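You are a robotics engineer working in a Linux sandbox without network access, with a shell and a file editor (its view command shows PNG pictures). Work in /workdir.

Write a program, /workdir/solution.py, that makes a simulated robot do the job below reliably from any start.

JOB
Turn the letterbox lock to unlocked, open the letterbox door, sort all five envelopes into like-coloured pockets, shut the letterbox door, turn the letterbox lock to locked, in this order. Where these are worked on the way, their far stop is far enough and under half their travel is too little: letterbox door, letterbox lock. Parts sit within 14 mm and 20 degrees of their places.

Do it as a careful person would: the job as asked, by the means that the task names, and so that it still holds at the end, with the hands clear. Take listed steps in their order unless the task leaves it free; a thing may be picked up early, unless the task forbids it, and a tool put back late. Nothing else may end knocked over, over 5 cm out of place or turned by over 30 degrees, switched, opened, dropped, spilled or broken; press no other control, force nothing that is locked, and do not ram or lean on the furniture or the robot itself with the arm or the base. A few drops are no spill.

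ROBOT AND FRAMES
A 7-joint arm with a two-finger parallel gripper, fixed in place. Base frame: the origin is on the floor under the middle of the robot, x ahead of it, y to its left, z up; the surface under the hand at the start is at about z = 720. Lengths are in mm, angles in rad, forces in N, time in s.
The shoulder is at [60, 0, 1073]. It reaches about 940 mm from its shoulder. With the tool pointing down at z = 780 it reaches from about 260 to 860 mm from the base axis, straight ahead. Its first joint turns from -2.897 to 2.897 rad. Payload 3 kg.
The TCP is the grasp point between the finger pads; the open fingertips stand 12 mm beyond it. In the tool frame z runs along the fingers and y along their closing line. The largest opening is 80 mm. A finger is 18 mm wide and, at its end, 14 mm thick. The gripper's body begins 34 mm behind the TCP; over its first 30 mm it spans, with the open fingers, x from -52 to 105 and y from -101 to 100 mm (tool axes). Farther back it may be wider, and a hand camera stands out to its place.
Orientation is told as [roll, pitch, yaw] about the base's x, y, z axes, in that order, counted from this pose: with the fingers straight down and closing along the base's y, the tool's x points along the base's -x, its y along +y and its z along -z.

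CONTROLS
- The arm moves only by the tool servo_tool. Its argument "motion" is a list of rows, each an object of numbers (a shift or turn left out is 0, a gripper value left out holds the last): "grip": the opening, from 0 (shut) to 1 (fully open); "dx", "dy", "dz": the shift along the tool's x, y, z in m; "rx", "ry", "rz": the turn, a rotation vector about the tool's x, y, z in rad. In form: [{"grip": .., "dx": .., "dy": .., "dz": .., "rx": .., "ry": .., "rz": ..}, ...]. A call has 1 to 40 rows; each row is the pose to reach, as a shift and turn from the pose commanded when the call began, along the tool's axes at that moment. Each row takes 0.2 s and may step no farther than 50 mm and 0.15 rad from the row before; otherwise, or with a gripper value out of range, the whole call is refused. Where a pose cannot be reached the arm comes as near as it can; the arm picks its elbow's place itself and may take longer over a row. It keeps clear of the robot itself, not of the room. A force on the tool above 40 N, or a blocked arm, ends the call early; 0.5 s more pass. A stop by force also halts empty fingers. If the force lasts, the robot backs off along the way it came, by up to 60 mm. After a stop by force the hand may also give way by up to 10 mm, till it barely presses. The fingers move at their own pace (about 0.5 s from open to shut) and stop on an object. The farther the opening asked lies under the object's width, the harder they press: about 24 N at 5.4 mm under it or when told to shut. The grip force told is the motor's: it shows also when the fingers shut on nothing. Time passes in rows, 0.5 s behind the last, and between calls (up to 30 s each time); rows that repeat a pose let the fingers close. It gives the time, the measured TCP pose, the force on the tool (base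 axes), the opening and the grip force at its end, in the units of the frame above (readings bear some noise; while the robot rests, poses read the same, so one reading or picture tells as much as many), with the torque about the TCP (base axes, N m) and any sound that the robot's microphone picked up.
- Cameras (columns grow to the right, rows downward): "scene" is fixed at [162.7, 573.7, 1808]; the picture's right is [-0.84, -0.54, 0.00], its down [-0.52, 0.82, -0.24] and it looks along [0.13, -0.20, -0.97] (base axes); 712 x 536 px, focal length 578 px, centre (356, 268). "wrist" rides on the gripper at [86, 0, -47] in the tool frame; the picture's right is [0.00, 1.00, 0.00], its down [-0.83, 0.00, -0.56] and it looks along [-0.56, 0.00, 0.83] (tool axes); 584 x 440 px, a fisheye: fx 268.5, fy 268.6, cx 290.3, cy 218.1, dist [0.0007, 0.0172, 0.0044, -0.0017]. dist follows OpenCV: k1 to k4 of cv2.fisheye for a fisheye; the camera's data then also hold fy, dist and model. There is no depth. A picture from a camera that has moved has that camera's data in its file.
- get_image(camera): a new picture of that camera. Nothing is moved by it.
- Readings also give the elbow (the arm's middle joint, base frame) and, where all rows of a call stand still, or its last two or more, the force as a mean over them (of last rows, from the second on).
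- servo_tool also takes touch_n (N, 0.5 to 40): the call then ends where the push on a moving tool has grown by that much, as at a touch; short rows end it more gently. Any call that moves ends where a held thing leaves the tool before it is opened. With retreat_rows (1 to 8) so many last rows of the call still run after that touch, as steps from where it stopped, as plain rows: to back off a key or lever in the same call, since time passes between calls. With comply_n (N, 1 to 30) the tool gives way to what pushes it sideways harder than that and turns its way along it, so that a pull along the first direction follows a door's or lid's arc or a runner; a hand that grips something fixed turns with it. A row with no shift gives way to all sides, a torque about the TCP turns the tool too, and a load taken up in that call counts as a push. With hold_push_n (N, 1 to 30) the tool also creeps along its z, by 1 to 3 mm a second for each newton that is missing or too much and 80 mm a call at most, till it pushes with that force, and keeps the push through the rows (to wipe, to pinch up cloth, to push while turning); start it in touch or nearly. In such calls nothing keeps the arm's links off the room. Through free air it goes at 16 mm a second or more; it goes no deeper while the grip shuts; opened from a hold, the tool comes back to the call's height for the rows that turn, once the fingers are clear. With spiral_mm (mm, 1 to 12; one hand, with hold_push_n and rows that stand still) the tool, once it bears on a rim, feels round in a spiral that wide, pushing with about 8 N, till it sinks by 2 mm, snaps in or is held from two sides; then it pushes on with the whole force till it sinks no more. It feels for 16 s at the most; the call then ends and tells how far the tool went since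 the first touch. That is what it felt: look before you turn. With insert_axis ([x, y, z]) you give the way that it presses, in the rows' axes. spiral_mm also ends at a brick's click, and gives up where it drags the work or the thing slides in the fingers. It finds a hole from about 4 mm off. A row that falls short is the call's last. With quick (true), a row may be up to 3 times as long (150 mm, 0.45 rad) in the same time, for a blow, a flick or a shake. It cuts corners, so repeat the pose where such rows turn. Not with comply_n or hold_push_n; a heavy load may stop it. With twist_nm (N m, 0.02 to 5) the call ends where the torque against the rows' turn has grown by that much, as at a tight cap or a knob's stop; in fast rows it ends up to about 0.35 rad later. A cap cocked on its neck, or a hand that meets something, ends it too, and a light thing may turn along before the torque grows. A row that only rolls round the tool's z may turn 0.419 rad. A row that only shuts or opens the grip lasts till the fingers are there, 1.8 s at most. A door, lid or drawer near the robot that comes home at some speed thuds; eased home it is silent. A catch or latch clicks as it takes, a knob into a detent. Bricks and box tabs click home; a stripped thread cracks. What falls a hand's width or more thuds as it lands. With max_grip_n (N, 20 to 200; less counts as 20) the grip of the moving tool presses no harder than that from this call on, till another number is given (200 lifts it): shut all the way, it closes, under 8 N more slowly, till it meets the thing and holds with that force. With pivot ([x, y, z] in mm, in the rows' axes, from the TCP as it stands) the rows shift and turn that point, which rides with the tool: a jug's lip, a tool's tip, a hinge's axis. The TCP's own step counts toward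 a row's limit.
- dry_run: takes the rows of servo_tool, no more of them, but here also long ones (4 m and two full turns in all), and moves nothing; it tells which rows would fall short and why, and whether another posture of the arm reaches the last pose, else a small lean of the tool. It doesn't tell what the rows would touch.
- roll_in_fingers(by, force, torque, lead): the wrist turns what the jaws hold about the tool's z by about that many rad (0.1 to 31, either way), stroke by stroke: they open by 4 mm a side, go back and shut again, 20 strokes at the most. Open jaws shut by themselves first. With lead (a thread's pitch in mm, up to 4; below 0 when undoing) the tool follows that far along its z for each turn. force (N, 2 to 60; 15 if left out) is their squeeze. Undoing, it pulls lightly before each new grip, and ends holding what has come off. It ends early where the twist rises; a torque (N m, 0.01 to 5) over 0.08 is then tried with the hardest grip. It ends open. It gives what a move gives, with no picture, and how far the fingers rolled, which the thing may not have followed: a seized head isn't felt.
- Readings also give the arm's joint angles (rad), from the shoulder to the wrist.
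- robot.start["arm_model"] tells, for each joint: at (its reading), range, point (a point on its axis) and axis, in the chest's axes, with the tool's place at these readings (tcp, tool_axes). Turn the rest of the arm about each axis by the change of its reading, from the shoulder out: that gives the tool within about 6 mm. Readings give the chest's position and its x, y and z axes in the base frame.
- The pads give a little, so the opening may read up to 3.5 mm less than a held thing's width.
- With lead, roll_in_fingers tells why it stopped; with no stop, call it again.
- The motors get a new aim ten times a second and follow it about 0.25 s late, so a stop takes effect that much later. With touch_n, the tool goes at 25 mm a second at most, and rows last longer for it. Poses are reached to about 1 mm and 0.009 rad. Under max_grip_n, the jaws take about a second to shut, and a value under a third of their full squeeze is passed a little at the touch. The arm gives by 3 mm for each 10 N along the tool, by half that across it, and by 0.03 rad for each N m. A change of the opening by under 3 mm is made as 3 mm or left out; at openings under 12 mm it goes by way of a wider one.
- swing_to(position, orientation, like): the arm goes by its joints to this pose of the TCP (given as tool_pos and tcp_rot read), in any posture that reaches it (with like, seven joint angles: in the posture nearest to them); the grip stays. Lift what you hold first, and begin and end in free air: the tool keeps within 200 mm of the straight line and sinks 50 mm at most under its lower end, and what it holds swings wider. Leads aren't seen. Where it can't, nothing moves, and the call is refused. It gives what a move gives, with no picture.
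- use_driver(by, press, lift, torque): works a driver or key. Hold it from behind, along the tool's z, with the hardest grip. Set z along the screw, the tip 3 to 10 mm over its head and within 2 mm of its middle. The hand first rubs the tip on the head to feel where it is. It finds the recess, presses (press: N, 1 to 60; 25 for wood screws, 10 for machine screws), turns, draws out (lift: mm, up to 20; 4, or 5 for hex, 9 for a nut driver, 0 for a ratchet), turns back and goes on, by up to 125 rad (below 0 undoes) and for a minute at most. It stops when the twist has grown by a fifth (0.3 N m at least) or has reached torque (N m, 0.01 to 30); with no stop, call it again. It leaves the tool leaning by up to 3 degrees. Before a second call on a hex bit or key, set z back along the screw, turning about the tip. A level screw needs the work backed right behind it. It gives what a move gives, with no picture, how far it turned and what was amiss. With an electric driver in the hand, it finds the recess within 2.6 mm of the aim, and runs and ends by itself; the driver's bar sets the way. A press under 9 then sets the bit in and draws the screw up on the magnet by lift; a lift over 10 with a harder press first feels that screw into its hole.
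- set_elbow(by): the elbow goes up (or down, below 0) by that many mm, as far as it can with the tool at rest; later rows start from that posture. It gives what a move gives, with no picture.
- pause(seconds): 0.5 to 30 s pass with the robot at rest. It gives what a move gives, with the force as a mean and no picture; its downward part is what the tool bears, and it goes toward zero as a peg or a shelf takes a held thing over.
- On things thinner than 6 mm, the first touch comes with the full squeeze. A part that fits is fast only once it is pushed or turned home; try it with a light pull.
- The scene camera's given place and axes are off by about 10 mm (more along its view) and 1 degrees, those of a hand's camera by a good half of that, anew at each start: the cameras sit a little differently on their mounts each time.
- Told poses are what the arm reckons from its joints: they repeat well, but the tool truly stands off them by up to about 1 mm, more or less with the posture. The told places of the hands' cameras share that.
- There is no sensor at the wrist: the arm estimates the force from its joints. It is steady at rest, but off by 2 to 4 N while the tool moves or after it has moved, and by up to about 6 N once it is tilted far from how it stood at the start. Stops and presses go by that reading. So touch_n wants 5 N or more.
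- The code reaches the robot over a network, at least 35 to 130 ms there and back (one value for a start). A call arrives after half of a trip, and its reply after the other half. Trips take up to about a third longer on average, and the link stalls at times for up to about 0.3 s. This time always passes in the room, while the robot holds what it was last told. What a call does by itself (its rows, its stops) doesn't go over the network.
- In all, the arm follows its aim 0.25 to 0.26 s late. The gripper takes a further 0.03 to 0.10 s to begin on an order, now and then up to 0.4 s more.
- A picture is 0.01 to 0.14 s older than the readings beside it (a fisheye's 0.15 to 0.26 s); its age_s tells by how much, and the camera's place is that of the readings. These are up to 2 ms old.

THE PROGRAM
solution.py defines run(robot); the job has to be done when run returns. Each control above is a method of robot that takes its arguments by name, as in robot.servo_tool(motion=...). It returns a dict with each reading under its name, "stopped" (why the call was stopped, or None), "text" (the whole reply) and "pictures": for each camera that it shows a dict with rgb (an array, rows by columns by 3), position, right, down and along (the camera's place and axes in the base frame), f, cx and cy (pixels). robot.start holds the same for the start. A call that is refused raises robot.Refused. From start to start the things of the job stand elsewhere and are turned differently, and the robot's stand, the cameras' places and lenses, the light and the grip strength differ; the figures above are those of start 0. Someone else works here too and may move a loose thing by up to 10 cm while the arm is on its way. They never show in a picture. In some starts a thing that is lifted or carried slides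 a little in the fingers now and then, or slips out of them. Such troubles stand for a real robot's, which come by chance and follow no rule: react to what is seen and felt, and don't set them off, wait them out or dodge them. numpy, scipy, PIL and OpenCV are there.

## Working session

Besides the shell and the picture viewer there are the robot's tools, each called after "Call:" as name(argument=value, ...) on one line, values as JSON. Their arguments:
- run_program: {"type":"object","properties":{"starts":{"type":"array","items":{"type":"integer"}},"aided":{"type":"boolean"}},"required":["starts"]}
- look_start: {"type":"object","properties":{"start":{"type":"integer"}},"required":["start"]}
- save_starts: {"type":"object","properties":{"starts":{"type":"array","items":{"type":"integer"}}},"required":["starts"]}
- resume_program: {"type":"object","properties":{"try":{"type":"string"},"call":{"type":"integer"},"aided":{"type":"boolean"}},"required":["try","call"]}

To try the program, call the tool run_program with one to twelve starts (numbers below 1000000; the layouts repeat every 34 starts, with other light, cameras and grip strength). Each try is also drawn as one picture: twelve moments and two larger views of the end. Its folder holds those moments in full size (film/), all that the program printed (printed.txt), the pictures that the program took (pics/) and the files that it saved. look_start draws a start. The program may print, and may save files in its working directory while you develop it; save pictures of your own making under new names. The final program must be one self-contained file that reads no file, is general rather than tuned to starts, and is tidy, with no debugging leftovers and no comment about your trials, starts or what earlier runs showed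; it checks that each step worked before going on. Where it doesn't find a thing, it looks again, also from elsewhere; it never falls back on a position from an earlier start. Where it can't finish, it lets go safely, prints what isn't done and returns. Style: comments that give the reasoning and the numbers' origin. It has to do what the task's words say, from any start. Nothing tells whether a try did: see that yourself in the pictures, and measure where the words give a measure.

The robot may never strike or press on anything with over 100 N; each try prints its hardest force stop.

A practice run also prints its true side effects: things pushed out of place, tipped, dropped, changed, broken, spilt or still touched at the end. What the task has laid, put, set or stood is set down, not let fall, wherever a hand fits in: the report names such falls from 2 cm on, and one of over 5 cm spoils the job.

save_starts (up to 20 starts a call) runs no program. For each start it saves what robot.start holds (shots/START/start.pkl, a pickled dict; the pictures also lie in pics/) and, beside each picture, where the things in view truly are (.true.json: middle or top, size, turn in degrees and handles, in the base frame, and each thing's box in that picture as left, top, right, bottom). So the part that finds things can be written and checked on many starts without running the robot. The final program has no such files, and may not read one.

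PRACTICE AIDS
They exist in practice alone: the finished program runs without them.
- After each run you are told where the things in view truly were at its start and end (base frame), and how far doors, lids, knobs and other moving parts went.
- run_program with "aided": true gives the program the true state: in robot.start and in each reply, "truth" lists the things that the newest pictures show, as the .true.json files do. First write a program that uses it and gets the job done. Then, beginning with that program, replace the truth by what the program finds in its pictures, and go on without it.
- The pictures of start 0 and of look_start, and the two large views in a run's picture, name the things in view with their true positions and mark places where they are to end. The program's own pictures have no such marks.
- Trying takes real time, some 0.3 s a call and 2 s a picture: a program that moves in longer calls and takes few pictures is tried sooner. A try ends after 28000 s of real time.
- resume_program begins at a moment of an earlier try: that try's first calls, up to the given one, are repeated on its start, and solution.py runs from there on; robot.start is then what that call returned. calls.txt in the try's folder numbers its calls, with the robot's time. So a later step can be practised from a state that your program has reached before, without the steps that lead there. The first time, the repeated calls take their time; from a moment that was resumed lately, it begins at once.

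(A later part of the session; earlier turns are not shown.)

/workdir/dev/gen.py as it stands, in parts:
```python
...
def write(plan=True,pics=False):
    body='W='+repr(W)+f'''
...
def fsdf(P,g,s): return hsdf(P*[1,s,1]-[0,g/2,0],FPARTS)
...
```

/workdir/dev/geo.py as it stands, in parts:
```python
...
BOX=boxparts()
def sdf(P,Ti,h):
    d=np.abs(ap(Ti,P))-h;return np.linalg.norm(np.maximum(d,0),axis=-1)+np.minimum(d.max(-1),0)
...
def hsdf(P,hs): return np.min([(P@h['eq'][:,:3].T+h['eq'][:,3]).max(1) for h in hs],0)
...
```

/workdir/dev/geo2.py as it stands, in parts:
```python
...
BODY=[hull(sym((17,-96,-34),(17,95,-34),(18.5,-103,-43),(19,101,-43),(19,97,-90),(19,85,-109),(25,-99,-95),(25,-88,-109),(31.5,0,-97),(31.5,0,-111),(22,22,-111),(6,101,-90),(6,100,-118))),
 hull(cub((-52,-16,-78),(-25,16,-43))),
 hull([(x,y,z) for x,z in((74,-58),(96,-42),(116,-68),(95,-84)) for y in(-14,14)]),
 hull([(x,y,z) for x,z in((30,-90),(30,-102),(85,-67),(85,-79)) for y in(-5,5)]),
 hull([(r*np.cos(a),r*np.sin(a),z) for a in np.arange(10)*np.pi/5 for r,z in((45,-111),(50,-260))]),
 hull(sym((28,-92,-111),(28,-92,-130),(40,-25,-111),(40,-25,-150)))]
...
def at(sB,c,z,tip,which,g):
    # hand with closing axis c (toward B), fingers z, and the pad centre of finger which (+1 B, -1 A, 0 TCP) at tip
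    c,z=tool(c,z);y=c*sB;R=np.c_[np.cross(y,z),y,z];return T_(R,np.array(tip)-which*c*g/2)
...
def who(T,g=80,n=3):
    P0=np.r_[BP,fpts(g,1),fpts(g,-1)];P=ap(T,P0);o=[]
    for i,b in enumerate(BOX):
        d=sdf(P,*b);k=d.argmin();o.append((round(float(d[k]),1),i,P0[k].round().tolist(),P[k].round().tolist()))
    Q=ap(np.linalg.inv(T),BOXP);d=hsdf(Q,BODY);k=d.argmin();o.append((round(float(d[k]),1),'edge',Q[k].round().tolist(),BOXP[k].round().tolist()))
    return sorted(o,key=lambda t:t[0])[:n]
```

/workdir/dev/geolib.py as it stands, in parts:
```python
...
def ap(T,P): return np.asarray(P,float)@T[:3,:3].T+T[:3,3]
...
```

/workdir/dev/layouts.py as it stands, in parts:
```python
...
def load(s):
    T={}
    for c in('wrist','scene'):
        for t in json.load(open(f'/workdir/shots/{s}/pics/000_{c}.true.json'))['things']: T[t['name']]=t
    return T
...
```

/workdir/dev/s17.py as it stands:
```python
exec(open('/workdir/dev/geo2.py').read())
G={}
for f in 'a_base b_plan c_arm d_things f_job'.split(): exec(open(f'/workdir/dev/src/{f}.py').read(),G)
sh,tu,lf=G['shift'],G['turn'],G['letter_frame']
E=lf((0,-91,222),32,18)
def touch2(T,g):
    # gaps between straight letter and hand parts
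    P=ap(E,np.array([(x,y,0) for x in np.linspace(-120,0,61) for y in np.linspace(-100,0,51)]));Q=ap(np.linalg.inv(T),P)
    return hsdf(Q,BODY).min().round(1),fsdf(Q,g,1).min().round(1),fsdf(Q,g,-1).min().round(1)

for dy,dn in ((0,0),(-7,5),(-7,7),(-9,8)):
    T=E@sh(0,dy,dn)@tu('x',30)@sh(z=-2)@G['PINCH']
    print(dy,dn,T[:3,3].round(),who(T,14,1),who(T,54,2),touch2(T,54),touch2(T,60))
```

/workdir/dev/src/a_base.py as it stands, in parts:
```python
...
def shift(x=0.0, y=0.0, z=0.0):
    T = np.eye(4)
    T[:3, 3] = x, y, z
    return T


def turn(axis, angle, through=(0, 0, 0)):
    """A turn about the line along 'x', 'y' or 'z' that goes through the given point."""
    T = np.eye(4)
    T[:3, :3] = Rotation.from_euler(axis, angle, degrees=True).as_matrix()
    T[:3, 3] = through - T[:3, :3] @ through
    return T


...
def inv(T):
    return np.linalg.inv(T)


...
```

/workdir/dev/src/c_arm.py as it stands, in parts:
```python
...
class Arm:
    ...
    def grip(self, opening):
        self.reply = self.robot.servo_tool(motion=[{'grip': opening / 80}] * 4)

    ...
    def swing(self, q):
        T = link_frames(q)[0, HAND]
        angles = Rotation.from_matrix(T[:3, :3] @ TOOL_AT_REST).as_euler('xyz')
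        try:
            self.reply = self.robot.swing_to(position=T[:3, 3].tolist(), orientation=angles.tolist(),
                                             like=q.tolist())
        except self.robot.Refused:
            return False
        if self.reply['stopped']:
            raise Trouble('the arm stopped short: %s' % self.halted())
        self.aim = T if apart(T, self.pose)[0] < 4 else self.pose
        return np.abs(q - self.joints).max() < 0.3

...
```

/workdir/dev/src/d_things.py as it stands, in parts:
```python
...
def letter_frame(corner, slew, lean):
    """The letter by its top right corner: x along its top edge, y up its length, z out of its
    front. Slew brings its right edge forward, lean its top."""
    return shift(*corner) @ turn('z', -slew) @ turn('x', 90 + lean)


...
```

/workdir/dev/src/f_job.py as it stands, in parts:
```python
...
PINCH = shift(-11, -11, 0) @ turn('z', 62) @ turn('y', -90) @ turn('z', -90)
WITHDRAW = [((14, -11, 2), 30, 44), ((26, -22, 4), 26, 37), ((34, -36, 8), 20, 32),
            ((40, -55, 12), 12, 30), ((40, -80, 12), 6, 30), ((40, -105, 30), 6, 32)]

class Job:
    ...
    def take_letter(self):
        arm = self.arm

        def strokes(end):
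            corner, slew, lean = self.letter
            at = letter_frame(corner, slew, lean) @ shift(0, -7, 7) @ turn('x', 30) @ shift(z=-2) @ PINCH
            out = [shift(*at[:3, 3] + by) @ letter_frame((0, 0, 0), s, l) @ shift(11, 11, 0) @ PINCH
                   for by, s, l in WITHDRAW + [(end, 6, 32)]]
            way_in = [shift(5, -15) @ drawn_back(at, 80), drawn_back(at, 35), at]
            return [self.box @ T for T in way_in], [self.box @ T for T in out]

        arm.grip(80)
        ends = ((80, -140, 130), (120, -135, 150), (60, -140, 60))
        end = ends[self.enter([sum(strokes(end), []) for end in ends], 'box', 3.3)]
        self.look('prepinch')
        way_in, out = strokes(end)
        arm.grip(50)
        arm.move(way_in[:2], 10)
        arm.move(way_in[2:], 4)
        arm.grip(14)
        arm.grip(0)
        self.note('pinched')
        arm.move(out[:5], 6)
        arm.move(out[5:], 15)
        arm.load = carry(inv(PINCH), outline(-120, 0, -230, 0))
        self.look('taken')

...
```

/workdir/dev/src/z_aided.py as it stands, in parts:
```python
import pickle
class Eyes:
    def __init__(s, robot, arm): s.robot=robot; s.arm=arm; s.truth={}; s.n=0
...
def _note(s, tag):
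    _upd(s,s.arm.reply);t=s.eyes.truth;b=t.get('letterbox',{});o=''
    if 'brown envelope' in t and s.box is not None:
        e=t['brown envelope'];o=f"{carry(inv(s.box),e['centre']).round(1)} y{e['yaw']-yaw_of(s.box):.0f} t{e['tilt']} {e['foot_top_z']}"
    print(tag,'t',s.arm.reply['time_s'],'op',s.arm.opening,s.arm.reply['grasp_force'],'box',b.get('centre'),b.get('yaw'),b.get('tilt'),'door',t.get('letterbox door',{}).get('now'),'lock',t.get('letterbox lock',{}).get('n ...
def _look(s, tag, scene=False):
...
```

View /workdir/dev/m1.png

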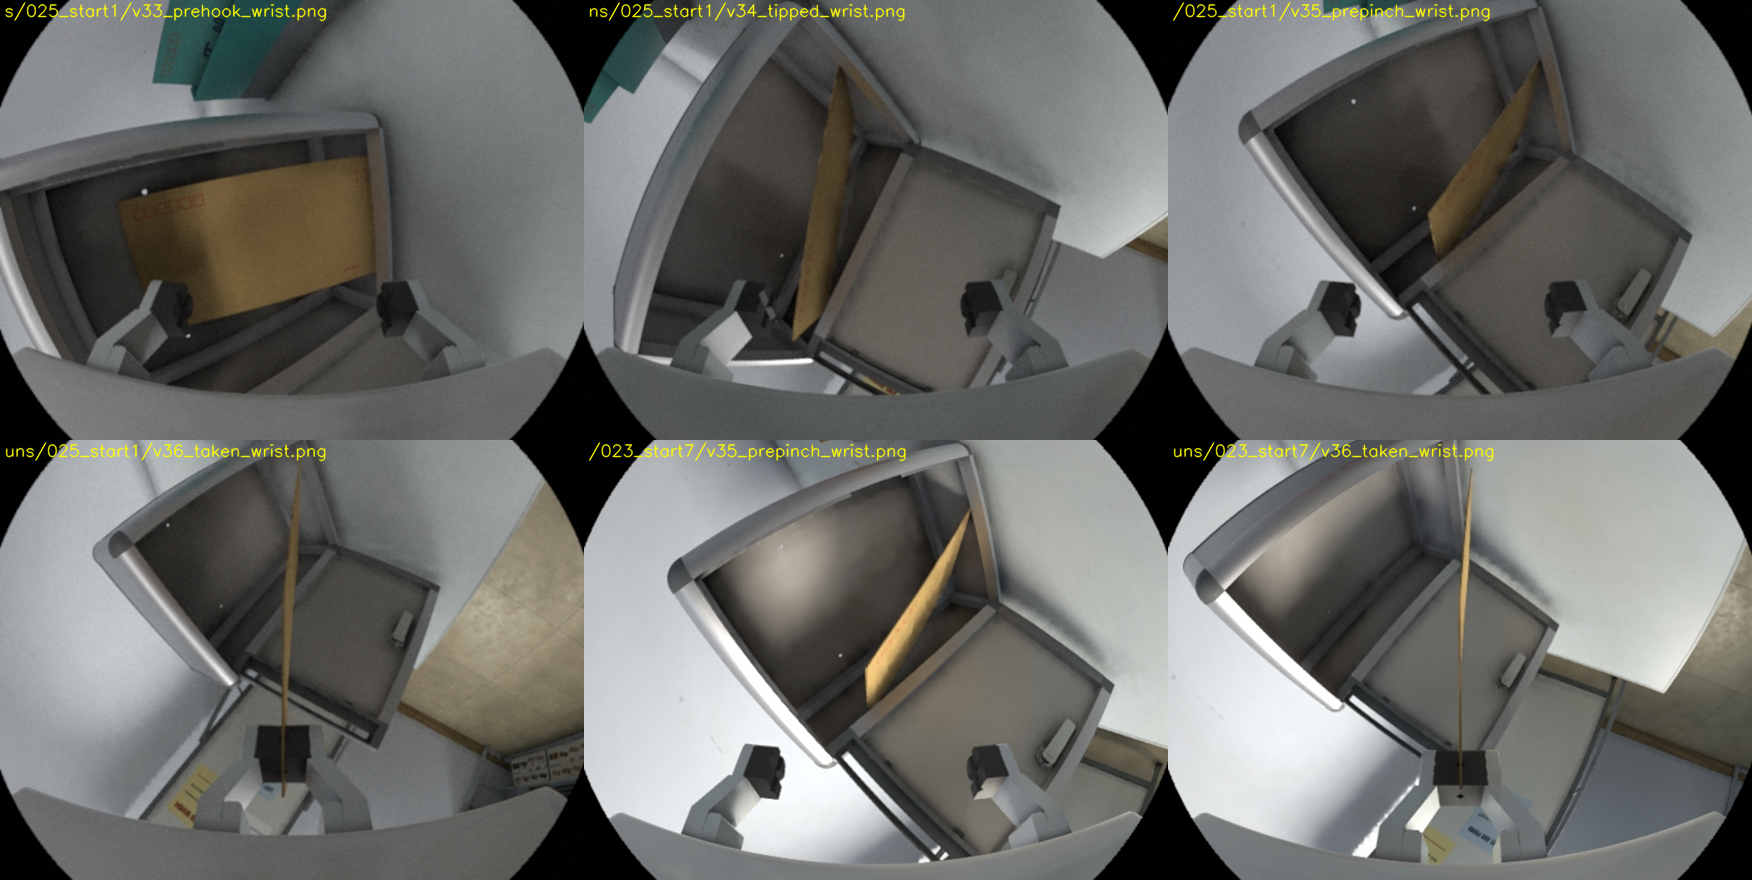

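```bash
cd /workdir/dev; cat geo2.py | head -70; python s17.py; tail -8 ../runs/025_start4/calls.txt; grep -n -B3 -A1 "EARLY" ../runs/025*/printed.txt | cut -c1-200
```

```text
exec(open('/workdir/dev/gen.py').read())
sym=lambda *P:[(i*x,y,z) for x,y,z in P for i in(-1,1)]
BODY=[hull(sym((17,-96,-34),(17,95,-34),(18.5,-103,-43),(19,101,-43),(19,97,-90),(19,85,-109),(25,-99,-95),(25,-88,-109),(31.5,0,-97),(31.5,0,-111),(22,22,-111),(6,101,-90),(6,100,-118))),
 hull(cub((-52,-16,-78),(-25,16,-43))),
 hull([(x,y,z) for x,z in((74,-58),(96,-42),(116,-68),(95,-84)) for y in(-14,14)]),
 hull([(x,y,z) for x,z in((30,-90),(30,-102),(85,-67),(85,-79)) for y in(-5,5)]),
 hull([(r*np.cos(a),r*np.sin(a),z) for a in np.arange(10)*np.pi/5 for r,z in((45,-111),(50,-260))]),
 hull(sym((28,-92,-111),(28,-92,-130),(40,-25,-111),(40,-25,-150)))]
BP=np.concatenate([edge_pts(h,8) for h in BODY])
def envF(al,xr):
    # foot at the lip; past 10 deg the lip's edge levers it back
    a=rad(al);y=max(-33,-34.5+11*np.tan(a));u=np.array([0,-np.sin(a),np.cos(a)])
    return T_(np.c_[[1,0,0],u,np.cross([1,0,0],u)],[xr-60,y,4])
BPD=np.concatenate([edge_pts(h,3) for h in BODY[:4]]);FPD=np.concatenate([edge_pts(h,1.5) for h in FPARTS])
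EPD=np.concatenate([np.linspace((x,0,0),(x,230,0),154) for x in(-60,60)]+[np.linspace((-60,230,0),(60,230,0),81)])
def touch(T,g,sB,E):
    M=np.linalg.inv(E)@T;Q=ap(np.linalg.inv(M),EPD);o={}
    for n,P,d in(('body',BPD,hsdf(Q,BODY)),('A',(FPD+[0,g/2,0])*[1,-sB,1],fsdf(Q,g,-sB)),('B',(FPD+[0,g/2,0])*[1,sB,1],fsdf(Q,g,sB))):
        P=ap(M,P);e=np.hypot(np.hypot(np.maximum(np.abs(P[:,0])-60,0),np.maximum(np.abs(P[:,1]-115)-115,0)),P[:,2])
        o[n]=(e.min(),P[e.argmin(),:2]) if e.min()<d.min() else (d.min(),EPD[d.argmin(),:2])
    return o
def rest(T,g,sB,xr,al):
    # let it lean forward from al till it meets the hand
    for _ in range(200):
        o=touch(T,g,sB,envF(al,xr));n=min(o,key=lambda k:o[k][0])
        o2=touch(T,g,sB,envF(al+.3,xr));f=[k for k in o if o2[k][0]<0.7 and o2[k][0]<o[k][0]]
        if f: return al,f[0],o[f[0]][1].round(),{k:round(v[0],1) for k,v in o.items()}
        al+=0.3 if o[n][0]<3 else min(3,o[n][0]/5)
        if al>70: break
    return al,'FALLS',None,None
def tool(c,z): c=unit(c);z=unit(np.array(z,float)-c*(c@z));return c,z
def at(sB,c,z,tip,which,g):
    # hand with closing axis c (toward B), fingers z, and the pad centre of finger which (+1 B, -1 A, 0 TCP) at tip
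    c,z=tool(c,z);y=c*sB;R=np.c_[np.cross(y,z),y,z];return T_(R,np.array(tip)-which*c*g/2)
def ypr(T,sB):
    z=T[:3,2];yaw=np.arctan2(-z[0],z[1]);p=np.arcsin(-z[2]);M=toolR(yaw,p,0).T@T[:3,:3];return np.degrees([yaw,p,np.arctan2(M[1,0],M[0,0])]).round()
def who(T,g=80,n=3):
    P0=np.r_[BP,fpts(g,1),fpts(g,-1)];P=ap(T,P0);o=[]
    for i,b in enumerate(BOX):
        d=sdf(P,*b);k=d.argmin();o.append((round(float(d[k]),1),i,P0[k].round().tolist(),P[k].round().tolist()))
    Q=ap(np.linalg.inv(T),BOXP);d=hsdf(Q,BODY);k=d.argmin();o.append((round(float(d[k]),1),'edge',Q[k].round().tolist(),BOXP[k].round().tolist()))
    return sorted(o,key=lambda t:t[0])[:n]
0 0 [ -4. -77. 216.] [(8.6, 7, [17.0, -88.0, -34.0], [45.0, -57.0, 296.0])] [(8.6, 7, [17.0, -88.0, -34.0], [45.0, -57.0, 296.0]), (8.6, 9, [17.0, -88.0, -34.0], [45.0, -57.0, 296.0])] (np.float64(19.1), np.float64(6.0), np.float64(24.7)) (np.float64(19.1), np.float64(8.0), np.float64(26.7))
-7 5 [ -6. -79. 208.] [(5.5, 7, [17.0, -96.0, -34.0], [46.0, -55.0, 294.0])] [(5.5, 7, [17.0, -96.0, -34.0], [46.0, -55.0, 294.0]), (5.5, 9, [17.0, -96.0, -34.0], [46.0, -55.0, 294.0])] (np.float64(16.0), np.float64(9.5), np.float64(20.9)) (np.float64(16.0), np.float64(10.8), np.float64(22.8))
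-7 7 [ -7. -81. 207.] [(6.6, 7, [10.0, -96.0, -34.0], [39.0, -56.0, 296.0])] [(6.6, 7, [10.0, -96.0, -34.0], [39.0, -56.0, 296.0]), (6.6, 9, [10.0, -96.0, -34.0], [39.0, -56.0, 296.0])] (np.float64(16.9), np.float64(10.6), np.float64(19.3)) (np.float64(16.9), np.float64(12.5), np.float64(21.3))
-9 8 [ -7. -81. 205.] [(5.8, 7, [3.0, -96.0, -34.0], [32.0, -55.0, 295.0])] [(5.8, 7, [3.0, -96.0, -34.0], [32.0, -55.0, 295.0]), (5.8, 9, [3.0, -96.0, -34.0], [32.0, -55.0, 295.0])] (np.float64(15.8), np.float64(11.4), np.float64(17.6)) (np.float64(15.8), np.float64(12.9), np.float64(20.6))
30 38.3 s swing_to
31 39.8 s swing_to
32 41.2 s swing_to
33 41.3 s get_image
34 42.6 s servo_tool
35 45.2 s swing_to
36 47.4 s swing_to
37 48.9 s swing_to
../runs/025_start5/printed.txt-44-place (0, -7, 0)
../runs/025_start5/printed.txt-45-rack3 t 212.1 op 1.7 40.7 box [458.0, 633.0, 866.0] -80.0 0 door 112.0 lock 90.0 env [  7.5   7.8 112. ] y-90 t70 [724.0, 940.0] 
../runs/025_start5/printed.txt-46-rim3 t 213.9 op 1.7 41.5 box [458.0, 633.0, 866.0] -80.0 0 door 112.0 lock 90.0 env [  7.5   7.8 112. ] y-90 t70 [724.0, 940.0] 
../runs/025_start5/printed.txt:47:EARLY TOUCH
../runs/025_start5/printed.txt-48-touched True [1.  0.5 4. ] [-0.2, -0.7, 1.8]
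--
../runs/025_start5/printed.txt-79-place (0, -10, 0)
../runs/025_start5/printed.txt-80-rack0 t 343.0 op 0.3 40.6 box [369.0, 658.0, 866.0] -52.0 0 door 108.9 lock 90.0 env [408.1   1.  226. ] y43 t100 [870.0, 1021.0] 
../runs/025_start5/printed.txt-81-rim0 t 345.1 op 0.3 40.8 box [369.0, 658.0, 866.0] -52.0 0 door 108.9 lock 90.0 env [399.9   9.9 151. ] y43 t100 [796.0, 946.0] 
../runs/025_start5/printed.txt:82:EARLY TOUCH
../runs/025_start5/printed.txt-83-touched True [ 2.4 -3.4 29.1] [2.5, 1.1, 1.6]
```

```bash
cd /workdir/dev; grep -n "BOX" geolib.py gen.py geo.py | head -20; cat > s18.py <<'E'
exec(open('/workdir/dev/geo2.py').read())
G={}
for f in 'a_base b_plan c_arm d_things f_job'.split(): exec(open(f'/workdir/dev/src/{f}.py').read(),G)
sh,tu,lf,PINCH=G['shift'],G['turn'],G['letter_frame'],G['PINCH']
C=(-2,-92,222)
E=lf(C,32,18)
def touch2(T,g):
    P=ap(E,np.array([(x,y,0) for x in np.linspace(-120,0,61) for y in np.linspace(-100,0,51)]));Q=ap(np.linalg.inv(T),P)
    return [float(v) for v in (hsdf(Q,BODY).min().round(1),fsdf(Q,g,1).min().round(1),fsdf(Q,g,-1).min().round(1))]
TOP=np.array([(x,y,0) for x in np.linspace(-120,0,61) for y in np.linspace(-56,0,8)])
def lgap(T,slide=0):
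    P=ap(T@np.linalg.inv(PINCH)@sh(y=-slide),TOP);d=[sdf(P,*b).min() for b in BOX];return round(float(min(d)),1),int(np.argmin(d))
def show(at,W,slide=0):
    out=[sh(*at[:3,3]+by)@lf((0,0,0),s,l)@sh(11,11,0)@PINCH for by,s,l in W]
    print('  ',[(who(T,2,1)[0][0],*lgap(T,slide)) for T in [at]+G['subdivide']([at]+out,9,9)])
if __name__=='__main__':
  print('rest',lgap(E@PINCH))
  show(E@tu('x',30)@sh(z=-2)@PINCH,G['WITHDRAW'][:4],8)
  show(E@sh(0,-7,7)@tu('x',30)@sh(z=-2)@PINCH,G['WITHDRAW'][:4],1)
  for bend in (30,33,36):
    for dy,dn in ((-5,0),(-7,0),(-7,2),(-9,0)):
      for ds in (0,2):
        T=lf(C,32+ds,18)@sh(0,dy,dn)@tu('x',bend)@sh(z=-2)@PINCH
        print(bend,dy,dn,ds,who(T,14,1)[0][0],lgap(T,1),touch2(T,54),touch2(T,64))
E
python s18.py
```

```text
geo.py:31:BOX=boxparts()
geo.py:34:BOXP=np.concatenate([np.linspace((x,y,15),(x,y,277),45) for x,y in((92,-35),(92,-50),(104,-48),(-79,-42))]+[np.linspace((-92,y,z),(92,y,z),30) for y in(-35,-50) for z in(15,277)])
geo.py:38:def clear_box(T,g,BOX=BOX):
geo.py:39:    P=ap(T,np.r_[BP,fpts(g,1),fpts(g,-1)]);Q=ap(np.linalg.inv(T),BOXP)
geo.py:40:    return min(min(sdf(P,*b).min() for b in BOX),hsdf(Q,BODY).min(),fsdf(Q,g,1).min(),fsdf(Q,g,-1).min())
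geo.py:50:def draw(T,g,E,name=None,BOX=BOX):
geo.py:55:        for Ti,h in BOX:
rest (-2.5, 13)
   [(9.5, 4.1, 1), (11.2, 1.8, 13), (11.8, -0.7, 13), (9.6, -3.1, 13), (7.6, 4.0, 13), (8.3, 9.8, 13), (9.3, 15.9, 13), (12.5, 17.3, 14), (15.8, 17.4, 14), (19.3, 18.8, 14)]
   [(7.5, -4.6, 13), (9.1, -4.5, 13), (10.7, -5.0, 13), (9.4, -4.7, 13), (8.1, 2.6, 13), (9.8, 8.6, 13), (11.6, 15.0, 13), (15.6, 18.0, 13), (18.9, 19.8, 14), (22.0, 20.8, 14)]
30 -5 0 0 6.1 (0.5, 13) [15.3, 6.1, 24.7] [15.3, 8.8, 28.0]
30 -5 0 2 7.0 (3.7, 13) [15.3, 5.8, 25.9] [15.3, 8.9, 29.3]
30 -7 0 0 4.1 (1.1, 13) [13.8, 6.1, 24.7] [13.8, 8.8, 28.0]
30 -7 0 2 5.2 (4.3, 13) [13.8, 5.8, 25.5] [13.8, 8.9, 29.3]
30 -7 2 0 4.7 (-0.4, 13) [14.7, 7.2, 23.1] [14.7, 10.2, 26.5]
30 -7 2 2 6.1 (2.4, 13) [14.7, 7.1, 23.8] [14.7, 10.1, 27.7]
30 -9 0 0 2.3 (1.7, 13) [12.2, 6.1, 24.5] [12.2, 8.8, 28.0]
30 -9 0 2 3.7 (4.9, 13) [12.2, 5.9, 24.5] [12.2, 8.9, 29.3]
33 -5 0 0 10.4 (0.4, 13) [15.4, 4.8, 25.2] [15.4, 7.7, 28.4]
33 -5 0 2 11.4 (3.7, 13) [15.4, 4.7, 26.3] [15.4, 7.5, 29.9]
33 -7 0 0 8.6 (1.1, 13) [13.9, 4.8, 25.2] [13.9, 7.7, 28.4]
33 -7 0 2 9.8 (4.3, 13) [13.9, 4.7, 25.2] [13.9, 7.5, 29.9]
33 -7 2 0 9.4 (-0.4, 13) [14.9, 6.1, 23.5] [14.9, 8.7, 26.8]
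33 -7 2 2 10.7 (2.4, 13) [14.9, 5.9, 23.5] [14.9, 8.8, 28.3]
33 -9 0 0 6.9 (1.7, 13) [12.5, 4.8, 24.1] [12.5, 7.7, 28.4]
33 -9 0 2 8.2 (4.9, 13) [12.5, 4.7, 24.1] [12.5, 7.5, 29.1]
36 -5 0 0 14.7 (0.4, 13) [15.6, 3.3, 25.3] [15.6, 5.9, 28.6]
36 -5 0 2 15.2 (3.6, 13) [15.6, 3.3, 26.1] [15.6, 5.8, 29.8]
36 -7 0 0 13.1 (1.0, 13) [14.1, 3.3, 24.9] [14.1, 5.9, 28.6]
36 -7 0 2 13.9 (4.2, 13) [14.1, 3.3, 24.9] [14.1, 5.8, 29.8]
36 -7 2 0 14.0 (-0.5, 13) [15.2, 4.9, 23.3] [15.2, 7.5, 26.9]
36 -7 2 2 15.1 (2.3, 13) [15.2, 4.7, 23.3] [15.2, 7.3, 28.0]
36 -9 0 0 11.5 (1.6, 13) [12.7, 3.3, 23.7] [12.7, 5.9, 28.6]
36 -9 0 2 12.7 (4.8, 13) [12.7, 3.3, 23.7] [12.7, 5.8, 28.7]
```

```bash
cd /workdir/dev; cat > s19.py <<'E'
exec(open('s18.py').read().split("if __name__")[0])
T=lf(C,34,18)@sh(0,-7,1)@tu('x',33)@sh(z=-2)@PINCH
print(who(T,64,2),touch2(T,64),[who(G['drawn_back'](T,d),64,1)[0][0] for d in (10,20,35,60)])
show(T,[((15,-10,2),34,48), ((30,-20,4),33,44), ((34,-36,8),25,37), ((38,-55,12),14,31), ((40,-80,12),6,30),((40,-105,30),6,32)],1)
E
python s19.py
python - <<'E'
f='src/f_job.py';s=open(f).read()
s=s.replace("letter_frame(corner, slew, lean) @ shift(0, -7, 7) @ turn('x', 30)","letter_frame(corner, slew + 2, lean) @ shift(0, -7, 1) @ turn('x', 33)")
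s=s.replace("arm.grip(50)","arm.grip(64)")
s=s.replace("""WITHDRAW = [((14, -11, 2), 30, 44), ((26, -22, 4), 26, 37), ((34, -36, 8), 20, 32),
            ((40, -55, 12), 12, 30), ((40, -80, 12), 6, 30), ((40, -105, 30), 6, 32)]""","""WITHDRAW = [((15, -10, 2), 34, 48), ((30, -20, 4), 33, 44), ((34, -36, 8), 25, 37),
            ((38, -55, 14), 14, 31), ((40, -80, 18), 6, 30), ((40, -105, 34), 6, 32)]""")
s=s.replace("print(","log(")
open(f,'w').write(s)
f='src/z_aided.py';s=open(f).read()
s=s.replace("    print(tag,'t'","    log(tag,'t'").replace(",flush=True)",")")
s=s.replace("class Eyes:","""def log(*a):
    print(*a,file=open('log.txt','a'))
    if str(a[0]).startswith(('SLIP','EARLY','TOUCH','pinched','taken')): print(*a)
class Eyes:""",1)
open(f,'w').write(s)
E
grep -n "log(" src/*.py | head -30; ./build.sh a_base.py b_plan.py c_arm.py d_things.py f_job.py z_aided.py
python - <<'E'
exec(open('/workdir/dev/p1.py').read().rsplit("if __name__",1)[0])
import pickle
p=pickle.load(open('/workdir/runs/025_start4/v06_door5_wrist.pkl','rb'));print(p['q'],p['T'][:3,3])
E
cat ../runs/025_start4/calls.txt | tail -8; ls ../runs/025_start4
```

```text
[(10.2, 7, [17.0, -96.0, -34.0], [45.0, -58.0, 298.0]), (10.2, 9, [17.0, -96.0, -34.0], [45.0, -58.0, 298.0])] [14.4, 8.3, 29.1] [19.7, 24.1, 25.3, 40.7]
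   [(10.2, 3.3, 13), (11.9, 3.5, 13), (13.5, 3.6, 13), (15.2, 3.8, 13), (16.1, 3.3, 13), (17.0, 3.7, 13), (18.0, 8.7, 13), (17.8, 12.4, 13), (17.8, 16.6, 13), (18.5, 18.3, 14), (19.4, 17.9, 14), (20.2, 18.4, 14), (25.5, 21.3, 14), (30.3, 24.8, 14), (34.8, 28.8, 14), (41.8, 28.8, 14), (48.7, 29.7, 14), (55.3, 31.3, 14), (61.9, 32.6, 14)]
src/f_job.py:85:            log('key', option)
src/f_job.py:130:        log('push', option)
src/f_job.py:147:                log('view', n, e)
src/f_job.py:192:        log('order', (merits + [0])[:2] + [self.side])
src/f_job.py:200:        log('place', option)
src/f_job.py:206:            log('EARLY TOUCH')
src/f_job.py:208:        log('touched', touched, (arm.pose[:3, 3] - path[6][:3, 3]).round(1), arm.reply['wrist_force'])
src/f_job.py:237:        log('along', best)
src/f_job.py:244:            log('TOUCH at pick')
src/f_job.py:331:        log('steepen', i, tilt, round(merits, 1))
src/f_job.py:361:                    log('SLIPPED card', slot)
src/f_job.py:365:                    log([(k, v['centre'], v['tilt'], v['yaw']) for k, v in self.eyes.truth.items() if 'envel' in k])
src/z_aided.py:2:def log(*a):
src/z_aided.py:15:    log(tag,'t',s.arm.reply['time_s'],'op',s.arm.opening,s.arm.reply['grasp_force'],'box',b.get('centre'),b.get('yaw'),b.get('tilt'),'door',t.get('letterbox door',{}).get('now'),'lock',t.get('letterbox lock',{}).get('now'),'env',o,s.arm.reply.get('sound',''))
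[ 1.635  0.323 -0.115  1.991 -1.222  0.826 -1.107] [179.  642.1 990. ]
30 38.3 s swing_to
31 39.8 s swing_to
32 41.2 s swing_to
33 41.3 s get_image
34 42.6 s servo_tool
35 45.2 s swing_to
36 47.4 s swing_to
37 48.9 s swing_to
calls.txt
film
film.png
pics
printed.txt
solution.py
v00_survey_scene.pkl
v00_survey_scene.png
v00_survey_wrist.pkl
v00_survey_wrist.png
v01_door0_wrist.pkl
v01_door0_wrist.png
v02_door1_wrist.pkl
v02_door1_wrist.png
v03_door2_wrist.pkl
v03_door2_wrist.png
v04_door3_wrist.pkl
v04_door3_wrist.png
v05_door4_wrist.pkl
v05_door4_wrist.png
v06_door5_wrist.pkl
v06_door5_wrist.png
```

```bash
cd /workdir/dev; python - <<'E'
f='src/c_arm.py';s=open(f).read()
s=s.replace("""        except self.robot.Refused:
            return False""","""        except self.robot.Refused as e:
            log('REFUSED', str(e)[:300], self.joints, q.round(3), T[:3, 3].round())
            return False""")
s=s.replace("""        return np.abs(q - self.joints).max() < 0.3""","""        if np.abs(q - self.joints).max() > 0.3: log('OTHER', self.joints, q.round(3))
        return np.abs(q - self.joints).max() < 0.3""")
open(f,'w').write(s)
f='src/z_aided.py';s=open(f).read()
s=s.replace("('SLIP',","('REF','OTHER','SLIP',")
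open(f,'w').write(s)
E
./build.sh a_base.py b_plan.py c_arm.py d_things.py f_job.py z_aided.py
```

```text
(no output)
```

Call:
run_program(starts=[4,10,11,12,13,14], aided=true)

```text
start 4: the program ran to its end; ended at 49 s after 43 calls; force stops 0; side effects: none; picture: runs/026_start4/film.png
truly, at the start (base frame, mm): letterbox lock middle [355.0, 641.0, 863.0], turned to 0.0 degrees (shut 0.0, open 90.0); letterbox door middle [324.0, 700.0, 858.0], turned to 0.0 degrees (shut 0.0, open 112.0); sorting rack middle [560.0, 536.0, 776.0], turned 46.0 degrees; red envelope middle [351.0, 354.0, 781.0], turned -41.0 degrees; purple envelope middle [310.0, 306.0, 781.0], turned -41.0 degrees; orange envelope middle [372.0, 379.0, 781.0], turned -41.0 degrees; teal envelope middle [330.0, 330.0, 781.0], turned -41.0 degrees; letter stand middle [339.0, 340.0, 738.0], turned -41.0 degrees; black key middle [338.0, 642.0, 863.0], turned 22.0 degrees; rubber stamp middle [636.0, 262.0, 759.0], turned -57.0 degrees; letterbox middle [365.0, 717.0, 866.0], turned -68.0 degrees
truly, at the end (base frame, mm): letterbox door middle [324.0, 700.0, 858.0], turned to 0.0 degrees (shut 0.0, open 112.0); sorting rack middle [560.0, 536.0, 776.0], turned 46.0 degrees; red envelope middle [351.0, 354.0, 781.0], turned -41.0 degrees; purple envelope middle [310.0, 306.0, 781.0], turned -41.0 degrees; orange envelope middle [372.0, 379.0, 781.0], turned -41.0 degrees; teal envelope middle [330.0, 330.0, 781.0], turned -41.0 degrees; black key middle [338.0, 642.0, 863.0], turned 22.0 degrees; letterbox middle [365.0, 717.0, 866.0], turned -68.0 degrees
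truly, parts that move: letterbox lock turns from 0 (shut) to 90 (open) degrees: 0 at the start, 0 to 0 on the way, 0 at the end; letterbox door turns from 0 (shut) to 112 (open) degrees: 0 at the start, 0 to 0 on the way, 0 at the end
REFUSED it found no way there; nothing moved [ 1.676  0.738 -0.625  1.101 -0.915  1.625  0.037] [ 1.73   1.078 -0.872  0.671 -0.815  2.005  0.534] [ 358.  608. 1240.]
REFUSED it found no way there; nothing moved [ 1.676  0.738 -0.625  1.101 -0.915  1.625  0.037] [ 1.733  1.108 -0.91   0.606 -0.793  2.063  0.618] [ 341.  606. 1248.]
REFUSED it found no way there; nothing moved [ 1.676  0.738 -0.625  1.101 -0.915  1.625  0.037] [ 1.733  1.108 -0.91   0.606 -0.793  2.063  0.618] [ 341.  606. 1248.]
REFUSED it found no way there; nothing moved [ 1.676  0.738 -0.625  1.101 -0.915  1.625  0.037] [ 1.733  1.108 -0.91   0.606 -0.793  2.063  0.618] [ 341.  606. 1248.]
Traceback (most recent call last):
  File "solution.py", line 851, in run
    try: j.run()
         ~~~~~^^
  File "solution.py", line 780, in run
    self.turn_key(0, 90 + KEY_PLAY)
    ~~~~~~~~~~~~~^^^^^^^^^^^^^^^^^^
  File "solution.py", line 514, in turn_key
    option = options[self.enter([stroke(*o) for o in options], 'box', 3.3)]
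                     ~~~~~~~~~~^^^^^^^^^^^^^^^^^^^^^^^^^^^^^^^^^^^^^^^^^^^
  File "solution.py", line 496, in enter
    self.arm.travel(q, self.obstacles())
    ~~~~~~~~~~~~~~~^^^^^^^^^^^^^^^^^^^^^
  File "solution.py", line 364, in travel
    raise Trouble('the arm does not take the posture asked for')
<run_path>.Trouble: the arm does not take the posture asked for

start 10: the program ran to its end; ended at 480 s after 281 calls; force stops 0; side effects: none; picture: runs/026_start10/film.png
truly, at the start (base frame, mm): letterbox door middle [416.0, 499.0, 858.0], turned to 0.0 degrees (shut 0.0, open 112.0); sorting rack middle [659.0, 374.0, 776.0], turned -128.0 degrees; red envelope middle [469.0, 211.0, 781.0], turned -61.0 degrees; purple envelope middle [413.0, 180.0, 781.0], turned -61.0 degrees; orange envelope middle [497.0, 227.0, 781.0], turned -61.0 degrees; teal envelope middle [441.0, 196.0, 781.0], turned -61.0 degrees; black key middle [465.0, 464.0, 863.0], turned 62.0 degrees; letterbox middle [437.0, 539.0, 866.0], turned -28.0 degrees; letter stand middle [452.0, 202.0, 738.0], turned -61.0 degrees
truly, at the end (base frame, mm): letterbox lock middle [478.0, 473.0, 863.0], turned to 0.7 degrees (shut 0.0, open 90.0); letterbox door middle [416.0, 499.0, 858.0], turned to 0.0 degrees (shut 0.0, open 112.0); sorting rack middle [659.0, 374.0, 776.0], turned -128.0 degrees; brown envelope middle [611.0, 410.0, 791.0], turned 52.0 degrees; red envelope middle [638.0, 391.0, 796.0], turned -128.0 degrees; purple envelope middle [664.0, 372.0, 806.0], turned -128.0 degrees; orange envelope middle [689.0, 352.0, 816.0], turned 52.0 degrees; teal envelope middle [714.0, 332.0, 826.0], turned -128.0 degrees; black key middle [463.0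, 463.0, 863.0], turned 61.0 degrees; letterbox middle [437.0, 538.0, 866.0], turned -29.0 degrees; letter stand middle [452.0, 202.0, 738.0], turned -61.0 degrees
truly, parts that move: letterbox door turns from 0 (shut) to 112 (open) degrees: 0 at the start, 0 to 112 on the way, 0 at the end; letterbox lock turns from 0 (shut) to 90 (open) degrees: 0 at the start, 0 to 88.5 on the way, 0.7 at the end; letter scale tare button slides from 0 (shut) to 2 (open) mm: -0 at the start, -0 to -0 on the way, -0 at the end
pinched t 337.5 op 0.4 32.5 box [436.0, 540.0, 866.0] -28.0 0 door 111.9 lock 88.5 env [  0.9  -1.8 131. ] y48 t109 [740.0, 962.0] 
taken t 344.9 op 0.4 33.0 box [437.0, 537.0, 866.0] -29.0 0 door 111.6 lock 88.5 env [  43. -158.  248.] y79 t118 [864.0, 1072.0] 
OTHER [-0.644  0.     0.646  2.396 -0.888  1.1   -1.787] [-0.982  0.005  0.984  2.395 -0.89   1.104 -1.784]
EARLY TOUCH

start 11: the program ran to its end; ended at 469 s after 285 calls; force stops 0; side effects: none; picture: runs/026_start11/film.png
truly, at the start (base frame, mm): letterbox lock middle [407.0, 528.0, 863.0], turned to 0.0 degrees (shut 0.0, open 90.0); letterbox door middle [342.0, 545.0, 858.0], turned to 0.0 degrees (shut 0.0, open 112.0); sorting rack middle [598.0, 373.0, 776.0], turned -122.0 degrees; red envelope middle [482.0, 171.0, 781.0], turned -56.0 degrees; purple envelope middle [429.0, 135.0, 781.0], turned -56.0 degrees; orange envelope middle [509.0, 189.0, 781.0], turned -56.0 degrees; teal envelope middle [456.0, 153.0, 781.0], turned -56.0 degrees; letter stand middle [466.0, 160.0, 738.0], turned -56.0 degrees; rubber stamp middle [672.0, 156.0, 759.0], turned -57.0 degrees; black key middle [394.0, 516.0, 863.0], turned 70.0 degrees; letterbox middle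 [357.0, 586.0, 866.0], turned -20.0 degrees; ink pad middle [806.0, 134.0, 728.0], turned -41.0 degrees
truly, at the end (base frame, mm): letterbox lock middle [410.0, 529.0, 863.0], turned to 0.5 degrees (shut 0.0, open 90.0); letterbox door middle [344.0, 544.0, 858.0], turned to 0.0 degrees (shut 0.0, open 112.0); sorting rack middle [598.0, 373.0, 776.0], turned -122.0 degrees; brown envelope middle [546.0, 402.0, 791.0], turned 58.0 degrees; red envelope middle [576.0, 388.0, 796.0], turned -122.0 degrees; purple envelope middle [604.0, 371.0, 806.0], turned -122.0 degrees; orange envelope middle [630.0, 353.0, 816.0], turned -122.0 degrees; teal envelope middle [658.0, 337.0, 826.0], turned -122.0 degrees; black key middle [397.0, 517.0, 863.0], turned 70.0 degrees; letterbox middle [358.0, 586.0, 866.0], turned -19.0 degrees; letter stand middle [469.0, 162.0, 738.0], turned -56.0 degrees
truly, parts that move: letterbox lock turns from 0 (shut) to 90 (open) degrees: 0 at the start, 0 to 89.3 on the way, 0.5 at the end; letterbox door turns from 0 (shut) to 112 (open) degrees: 0 at the start, 0 to 112 on the way, 0 at the end; letter scale tare button slides from 0 (shut) to 2 (open) mm: -0 at the start, -0 to -0 on the way, -0 at the end
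SLIPPED card 0
pinched t 345.7 op 0.3 24.8 box [357.0, 586.0, 866.0] -19.0 0 door 112.0 lock 89.3 env [  3.2  -3.1 131. ] y45 t110 [740.0, 962.0] 
taken t 353.0 op 0.3 24.8 box [357.0, 586.0, 866.0] -19.0 0 door 112.0 lock 89.3 env [  41.1 -162.5  250. ] y81 t118 [867.0, 1073.0]

start 12: the program ran to its end; ended at 462 s after 268 calls; force stops 0; side effects: none; picture: runs/026_start12/film.png
truly, at the start (base frame, mm): letterbox door middle [395.0, 545.0, 858.0], turned to 0.0 degrees (shut 0.0, open 112.0); sorting rack middle [679.0, 413.0, 776.0], turned 71.0 degrees; red envelope middle [533.0, 246.0, 781.0], turned -44.0 degrees; purple envelope middle [488.0, 200.0, 781.0], turned -44.0 degrees; orange envelope middle [555.0, 269.0, 781.0], turned -44.0 degrees; teal envelope middle [511.0, 223.0, 781.0], turned -44.0 degrees; black key middle [419.0, 491.0, 863.0], turned 32.0 degrees; letterbox middle [432.0, 569.0, 866.0], turned -58.0 degrees
truly, at the end (base frame, mm): letterbox lock middle [438.0, 482.0, 857.0], turned to 46.1 degrees (shut 0.0, open 90.0); letterbox door middle [398.0, 532.0, 858.0], turned to 0.8 degrees (shut 0.0, open 112.0); sorting rack middle [679.0, 413.0, 776.0], turned 71.0 degrees; brown envelope middle [735.0, 393.0, 791.0], turned 71.0 degrees; red envelope middle [704.0, 404.0, 796.0], turned -109.0 degrees; purple envelope middle [674.0, 415.0, 806.0], turned -109.0 degrees; orange envelope middle [644.0, 425.0, 816.0], turned -109.0 degrees; teal envelope middle [613.0, 435.0, 826.0], turned -109.0 degrees; black key middle [422.0, 478.0, 863.0], turned 32.0 degrees; letterbox middle [437.0, 557.0, 866.0], turned -57.0 degrees; letter stand middle [515.0, 228.0, 738.0], turned -44.0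 degrees
truly, parts that move: letterbox door turns from 0 (shut) to 112 (open) degrees: 0 at the start, 0 to 111.8 on the way, 0.8 at the end; letterbox lock turns from 0 (shut) to 90 (open) degrees: 0 at the start, 0 to 89.8 on the way, 46.1 at the end; letter scale tare button slides from 0 (shut) to 2 (open) mm: -0 at the start, -0 to -0 on the way, -0 at the end
pinched t 331.3 op 0.3 31.0 box [434.0, 565.0, 866.0] -57.0 0 door 111.2 lock 89.8 env [-14.5   7.  133. ] y76 t99 [737.0, 970.0] 
taken t 338.7 op 0.3 31.1 box [434.0, 565.0, 866.0] -57.0 0 door 111.2 lock 89.8 env [  31.2 -150.2  254. ] y91 t118 [869.0, 1078.0] 
EARLY TOUCH

start 13: the program ran to its end; ended at 481 s after 284 calls; force stops 0; side effects: none; picture: runs/026_start13/film.png
truly, at the start (base frame, mm): letterbox door middle [390.0, 543.0, 858.0], turned to 0.0 degrees (shut 0.0, open 112.0); sorting rack middle [707.0, 393.0, 776.0], turned 100.0 degrees; red envelope middle [499.0, 219.0, 781.0], turned -55.0 degrees; purple envelope middle [446.0, 183.0, 781.0], turned -55.0 degrees; orange envelope middle [525.0, 238.0, 781.0], turned -55.0 degrees; teal envelope middle [472.0, 201.0, 781.0], turned -55.0 degrees; letter stand middle [483.0, 208.0, 738.0], turned -55.0 degrees; rubber stamp middle [778.0, 121.0, 759.0], turned -57.0 degrees
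truly, at the end (base frame, mm): letterbox lock middle [431.0, 488.0, 863.0], turned to 1.5 degrees (shut 0.0, open 90.0); letterbox door middle [390.0, 541.0, 858.0], turned to 0.0 degrees (shut 0.0, open 112.0); sorting rack middle [707.0, 393.0, 776.0], turned 100.0 degrees; brown envelope middle [754.0, 401.0, 791.0], turned 100.0 degrees; red envelope middle [724.0, 396.0, 796.0], turned 100.0 degrees; purple envelope middle [692.0, 390.0, 806.0], turned -80.0 degrees; orange envelope middle [661.0, 384.0, 816.0], turned -80.0 degrees; teal envelope middle [629.0, 379.0, 826.0], turned -80.0 degrees; black key middle [414.0, 486.0, 863.0], turned 33.0 degrees; letterbox middle [427.0, 565.0, 866.0], turned -58.0 degrees; letter stand middle [483.0, 209.0, 738.0], turned -55.0 degrees
truly, parts that move: letterbox door turns from 0 (shut) to 112 (open) degrees: 0 at the start, 0 to 112 on the way, 0 at the end; letterbox lock turns from 0 (shut) to 90 (open) degrees: 0 at the start, 0 to 88.4 on the way, 1.5 at the end; letter scale tare button slides from 0 (shut) to 2 (open) mm: -0 at the start, -0 to -0 on the way, -0 at the end
OTHER [ 1.977  0.017 -0.672  2.119 -0.225  0.716 -1.178] [ 1.632  0.013 -0.325  2.12  -0.229  0.716 -1.175]
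pinched t 334.4 op 0.3 36.4 box [427.0, 568.0, 866.0] -56.0 0 door 112.0 lock 88.4 env [ -0.3  -2.2 131. ] y48 t109 [740.0, 962.0] 
taken t 341.9 op 0.3 36.2 box [426.0, 564.0, 866.0] -58.0 0 door 111.6 lock 88.4 env [  45.4 -155.7  250. ] y80 t118 [865.0, 1074.0] 
EARLY TOUCH

start 14: the program ran to its end; ended at 465 s after 277 calls; force stops 0; side effects: none; picture: runs/026_start14/film.png
truly, at the start (base frame, mm): letterbox lock middle [431.0, 602.0, 863.0], turned to 0.0 degrees (shut 0.0, open 90.0); letterbox door middle [364.0, 607.0, 858.0], turned to 0.0 degrees (shut 0.0, open 112.0); sorting rack middle [630.0, 433.0, 776.0], turned -119.0 degrees; red envelope middle [402.0, 282.0, 781.0], turned -71.0 degrees; purple envelope middle [341.0, 261.0, 781.0], turned -71.0 degrees; orange envelope middle [432.0, 292.0, 781.0], turned -71.0 degrees; teal envelope middle [371.0, 271.0, 781.0], turned -71.0 degrees; letter stand middle [383.0, 276.0, 738.0], turned -71.0 degrees; rubber stamp middle [672.0, 227.0, 759.0], turned -57.0 degrees; black key middle [420.0, 588.0, 863.0], turned 79.0 degrees; letterbox middle [372.0, 651.0, 866.0], turned -11.0 degrees
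truly, at the end (base frame, mm): letterbox lock middle [430.0, 603.0, 863.0], turned to 1.6 degrees (shut 0.0, open 90.0); letterbox door middle [363.0, 609.0, 858.0], turned to 0.0 degrees (shut 0.0, open 112.0); sorting rack middle [630.0, 433.0, 776.0], turned -119.0 degrees; brown envelope middle [577.0, 461.0, 791.0], turned 61.0 degrees; red envelope middle [607.0, 447.0, 796.0], turned -119.0 degrees; purple envelope middle [635.0, 431.0, 806.0], turned -119.0 degrees; orange envelope middle [663.0, 416.0, 816.0], turned -119.0 degrees; teal envelope middle [691.0, 400.0, 826.0], turned -119.0 degrees; black key middle [419.0, 589.0, 863.0], turned 80.0 degrees; letterbox middle [371.0, 653.0, 866.0], turned -11.0 degrees; letter stand middle [383.0, 275.0, 738.0], turned -71.0 degrees; rubber stamp middle [672.0, 227.0, 759.0], turned -57.0 degrees
truly, parts that move: letterbox lock turns from 0 (shut) to 90 (open) degrees: 0 at the start, 0 to 87.9 on the way, 1.6 at the end; letterbox door turns from 0 (shut) to 112 (open) degrees: 0 at the start, 0 to 112 on the way, 0 at the end; letter scale tare button slides from 0 (shut) to 2 (open) mm: -0 at the start, -0 to -0 on the way, -0 at the end; top drawer slides from 0 (shut) to 380 (open) mm: 0 at the start, 0 to 0 on the way, 0 at the end
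pinched t 318.3 op 0.6 21.8 box [371.0, 651.0, 866.0] -11.0 0 door 112.0 lock 87.9 env [ -2.9  -0.6 131. ] y52 t108 [741.0, 962.0] 
taken t 326.4 op 0.6 22.1 box [371.0, 651.0, 866.0] -11.0 0 door 112.0 lock 87.9 env [  38.  -158.7  250. ] y82 t118 [867.0, 1072.0]
```

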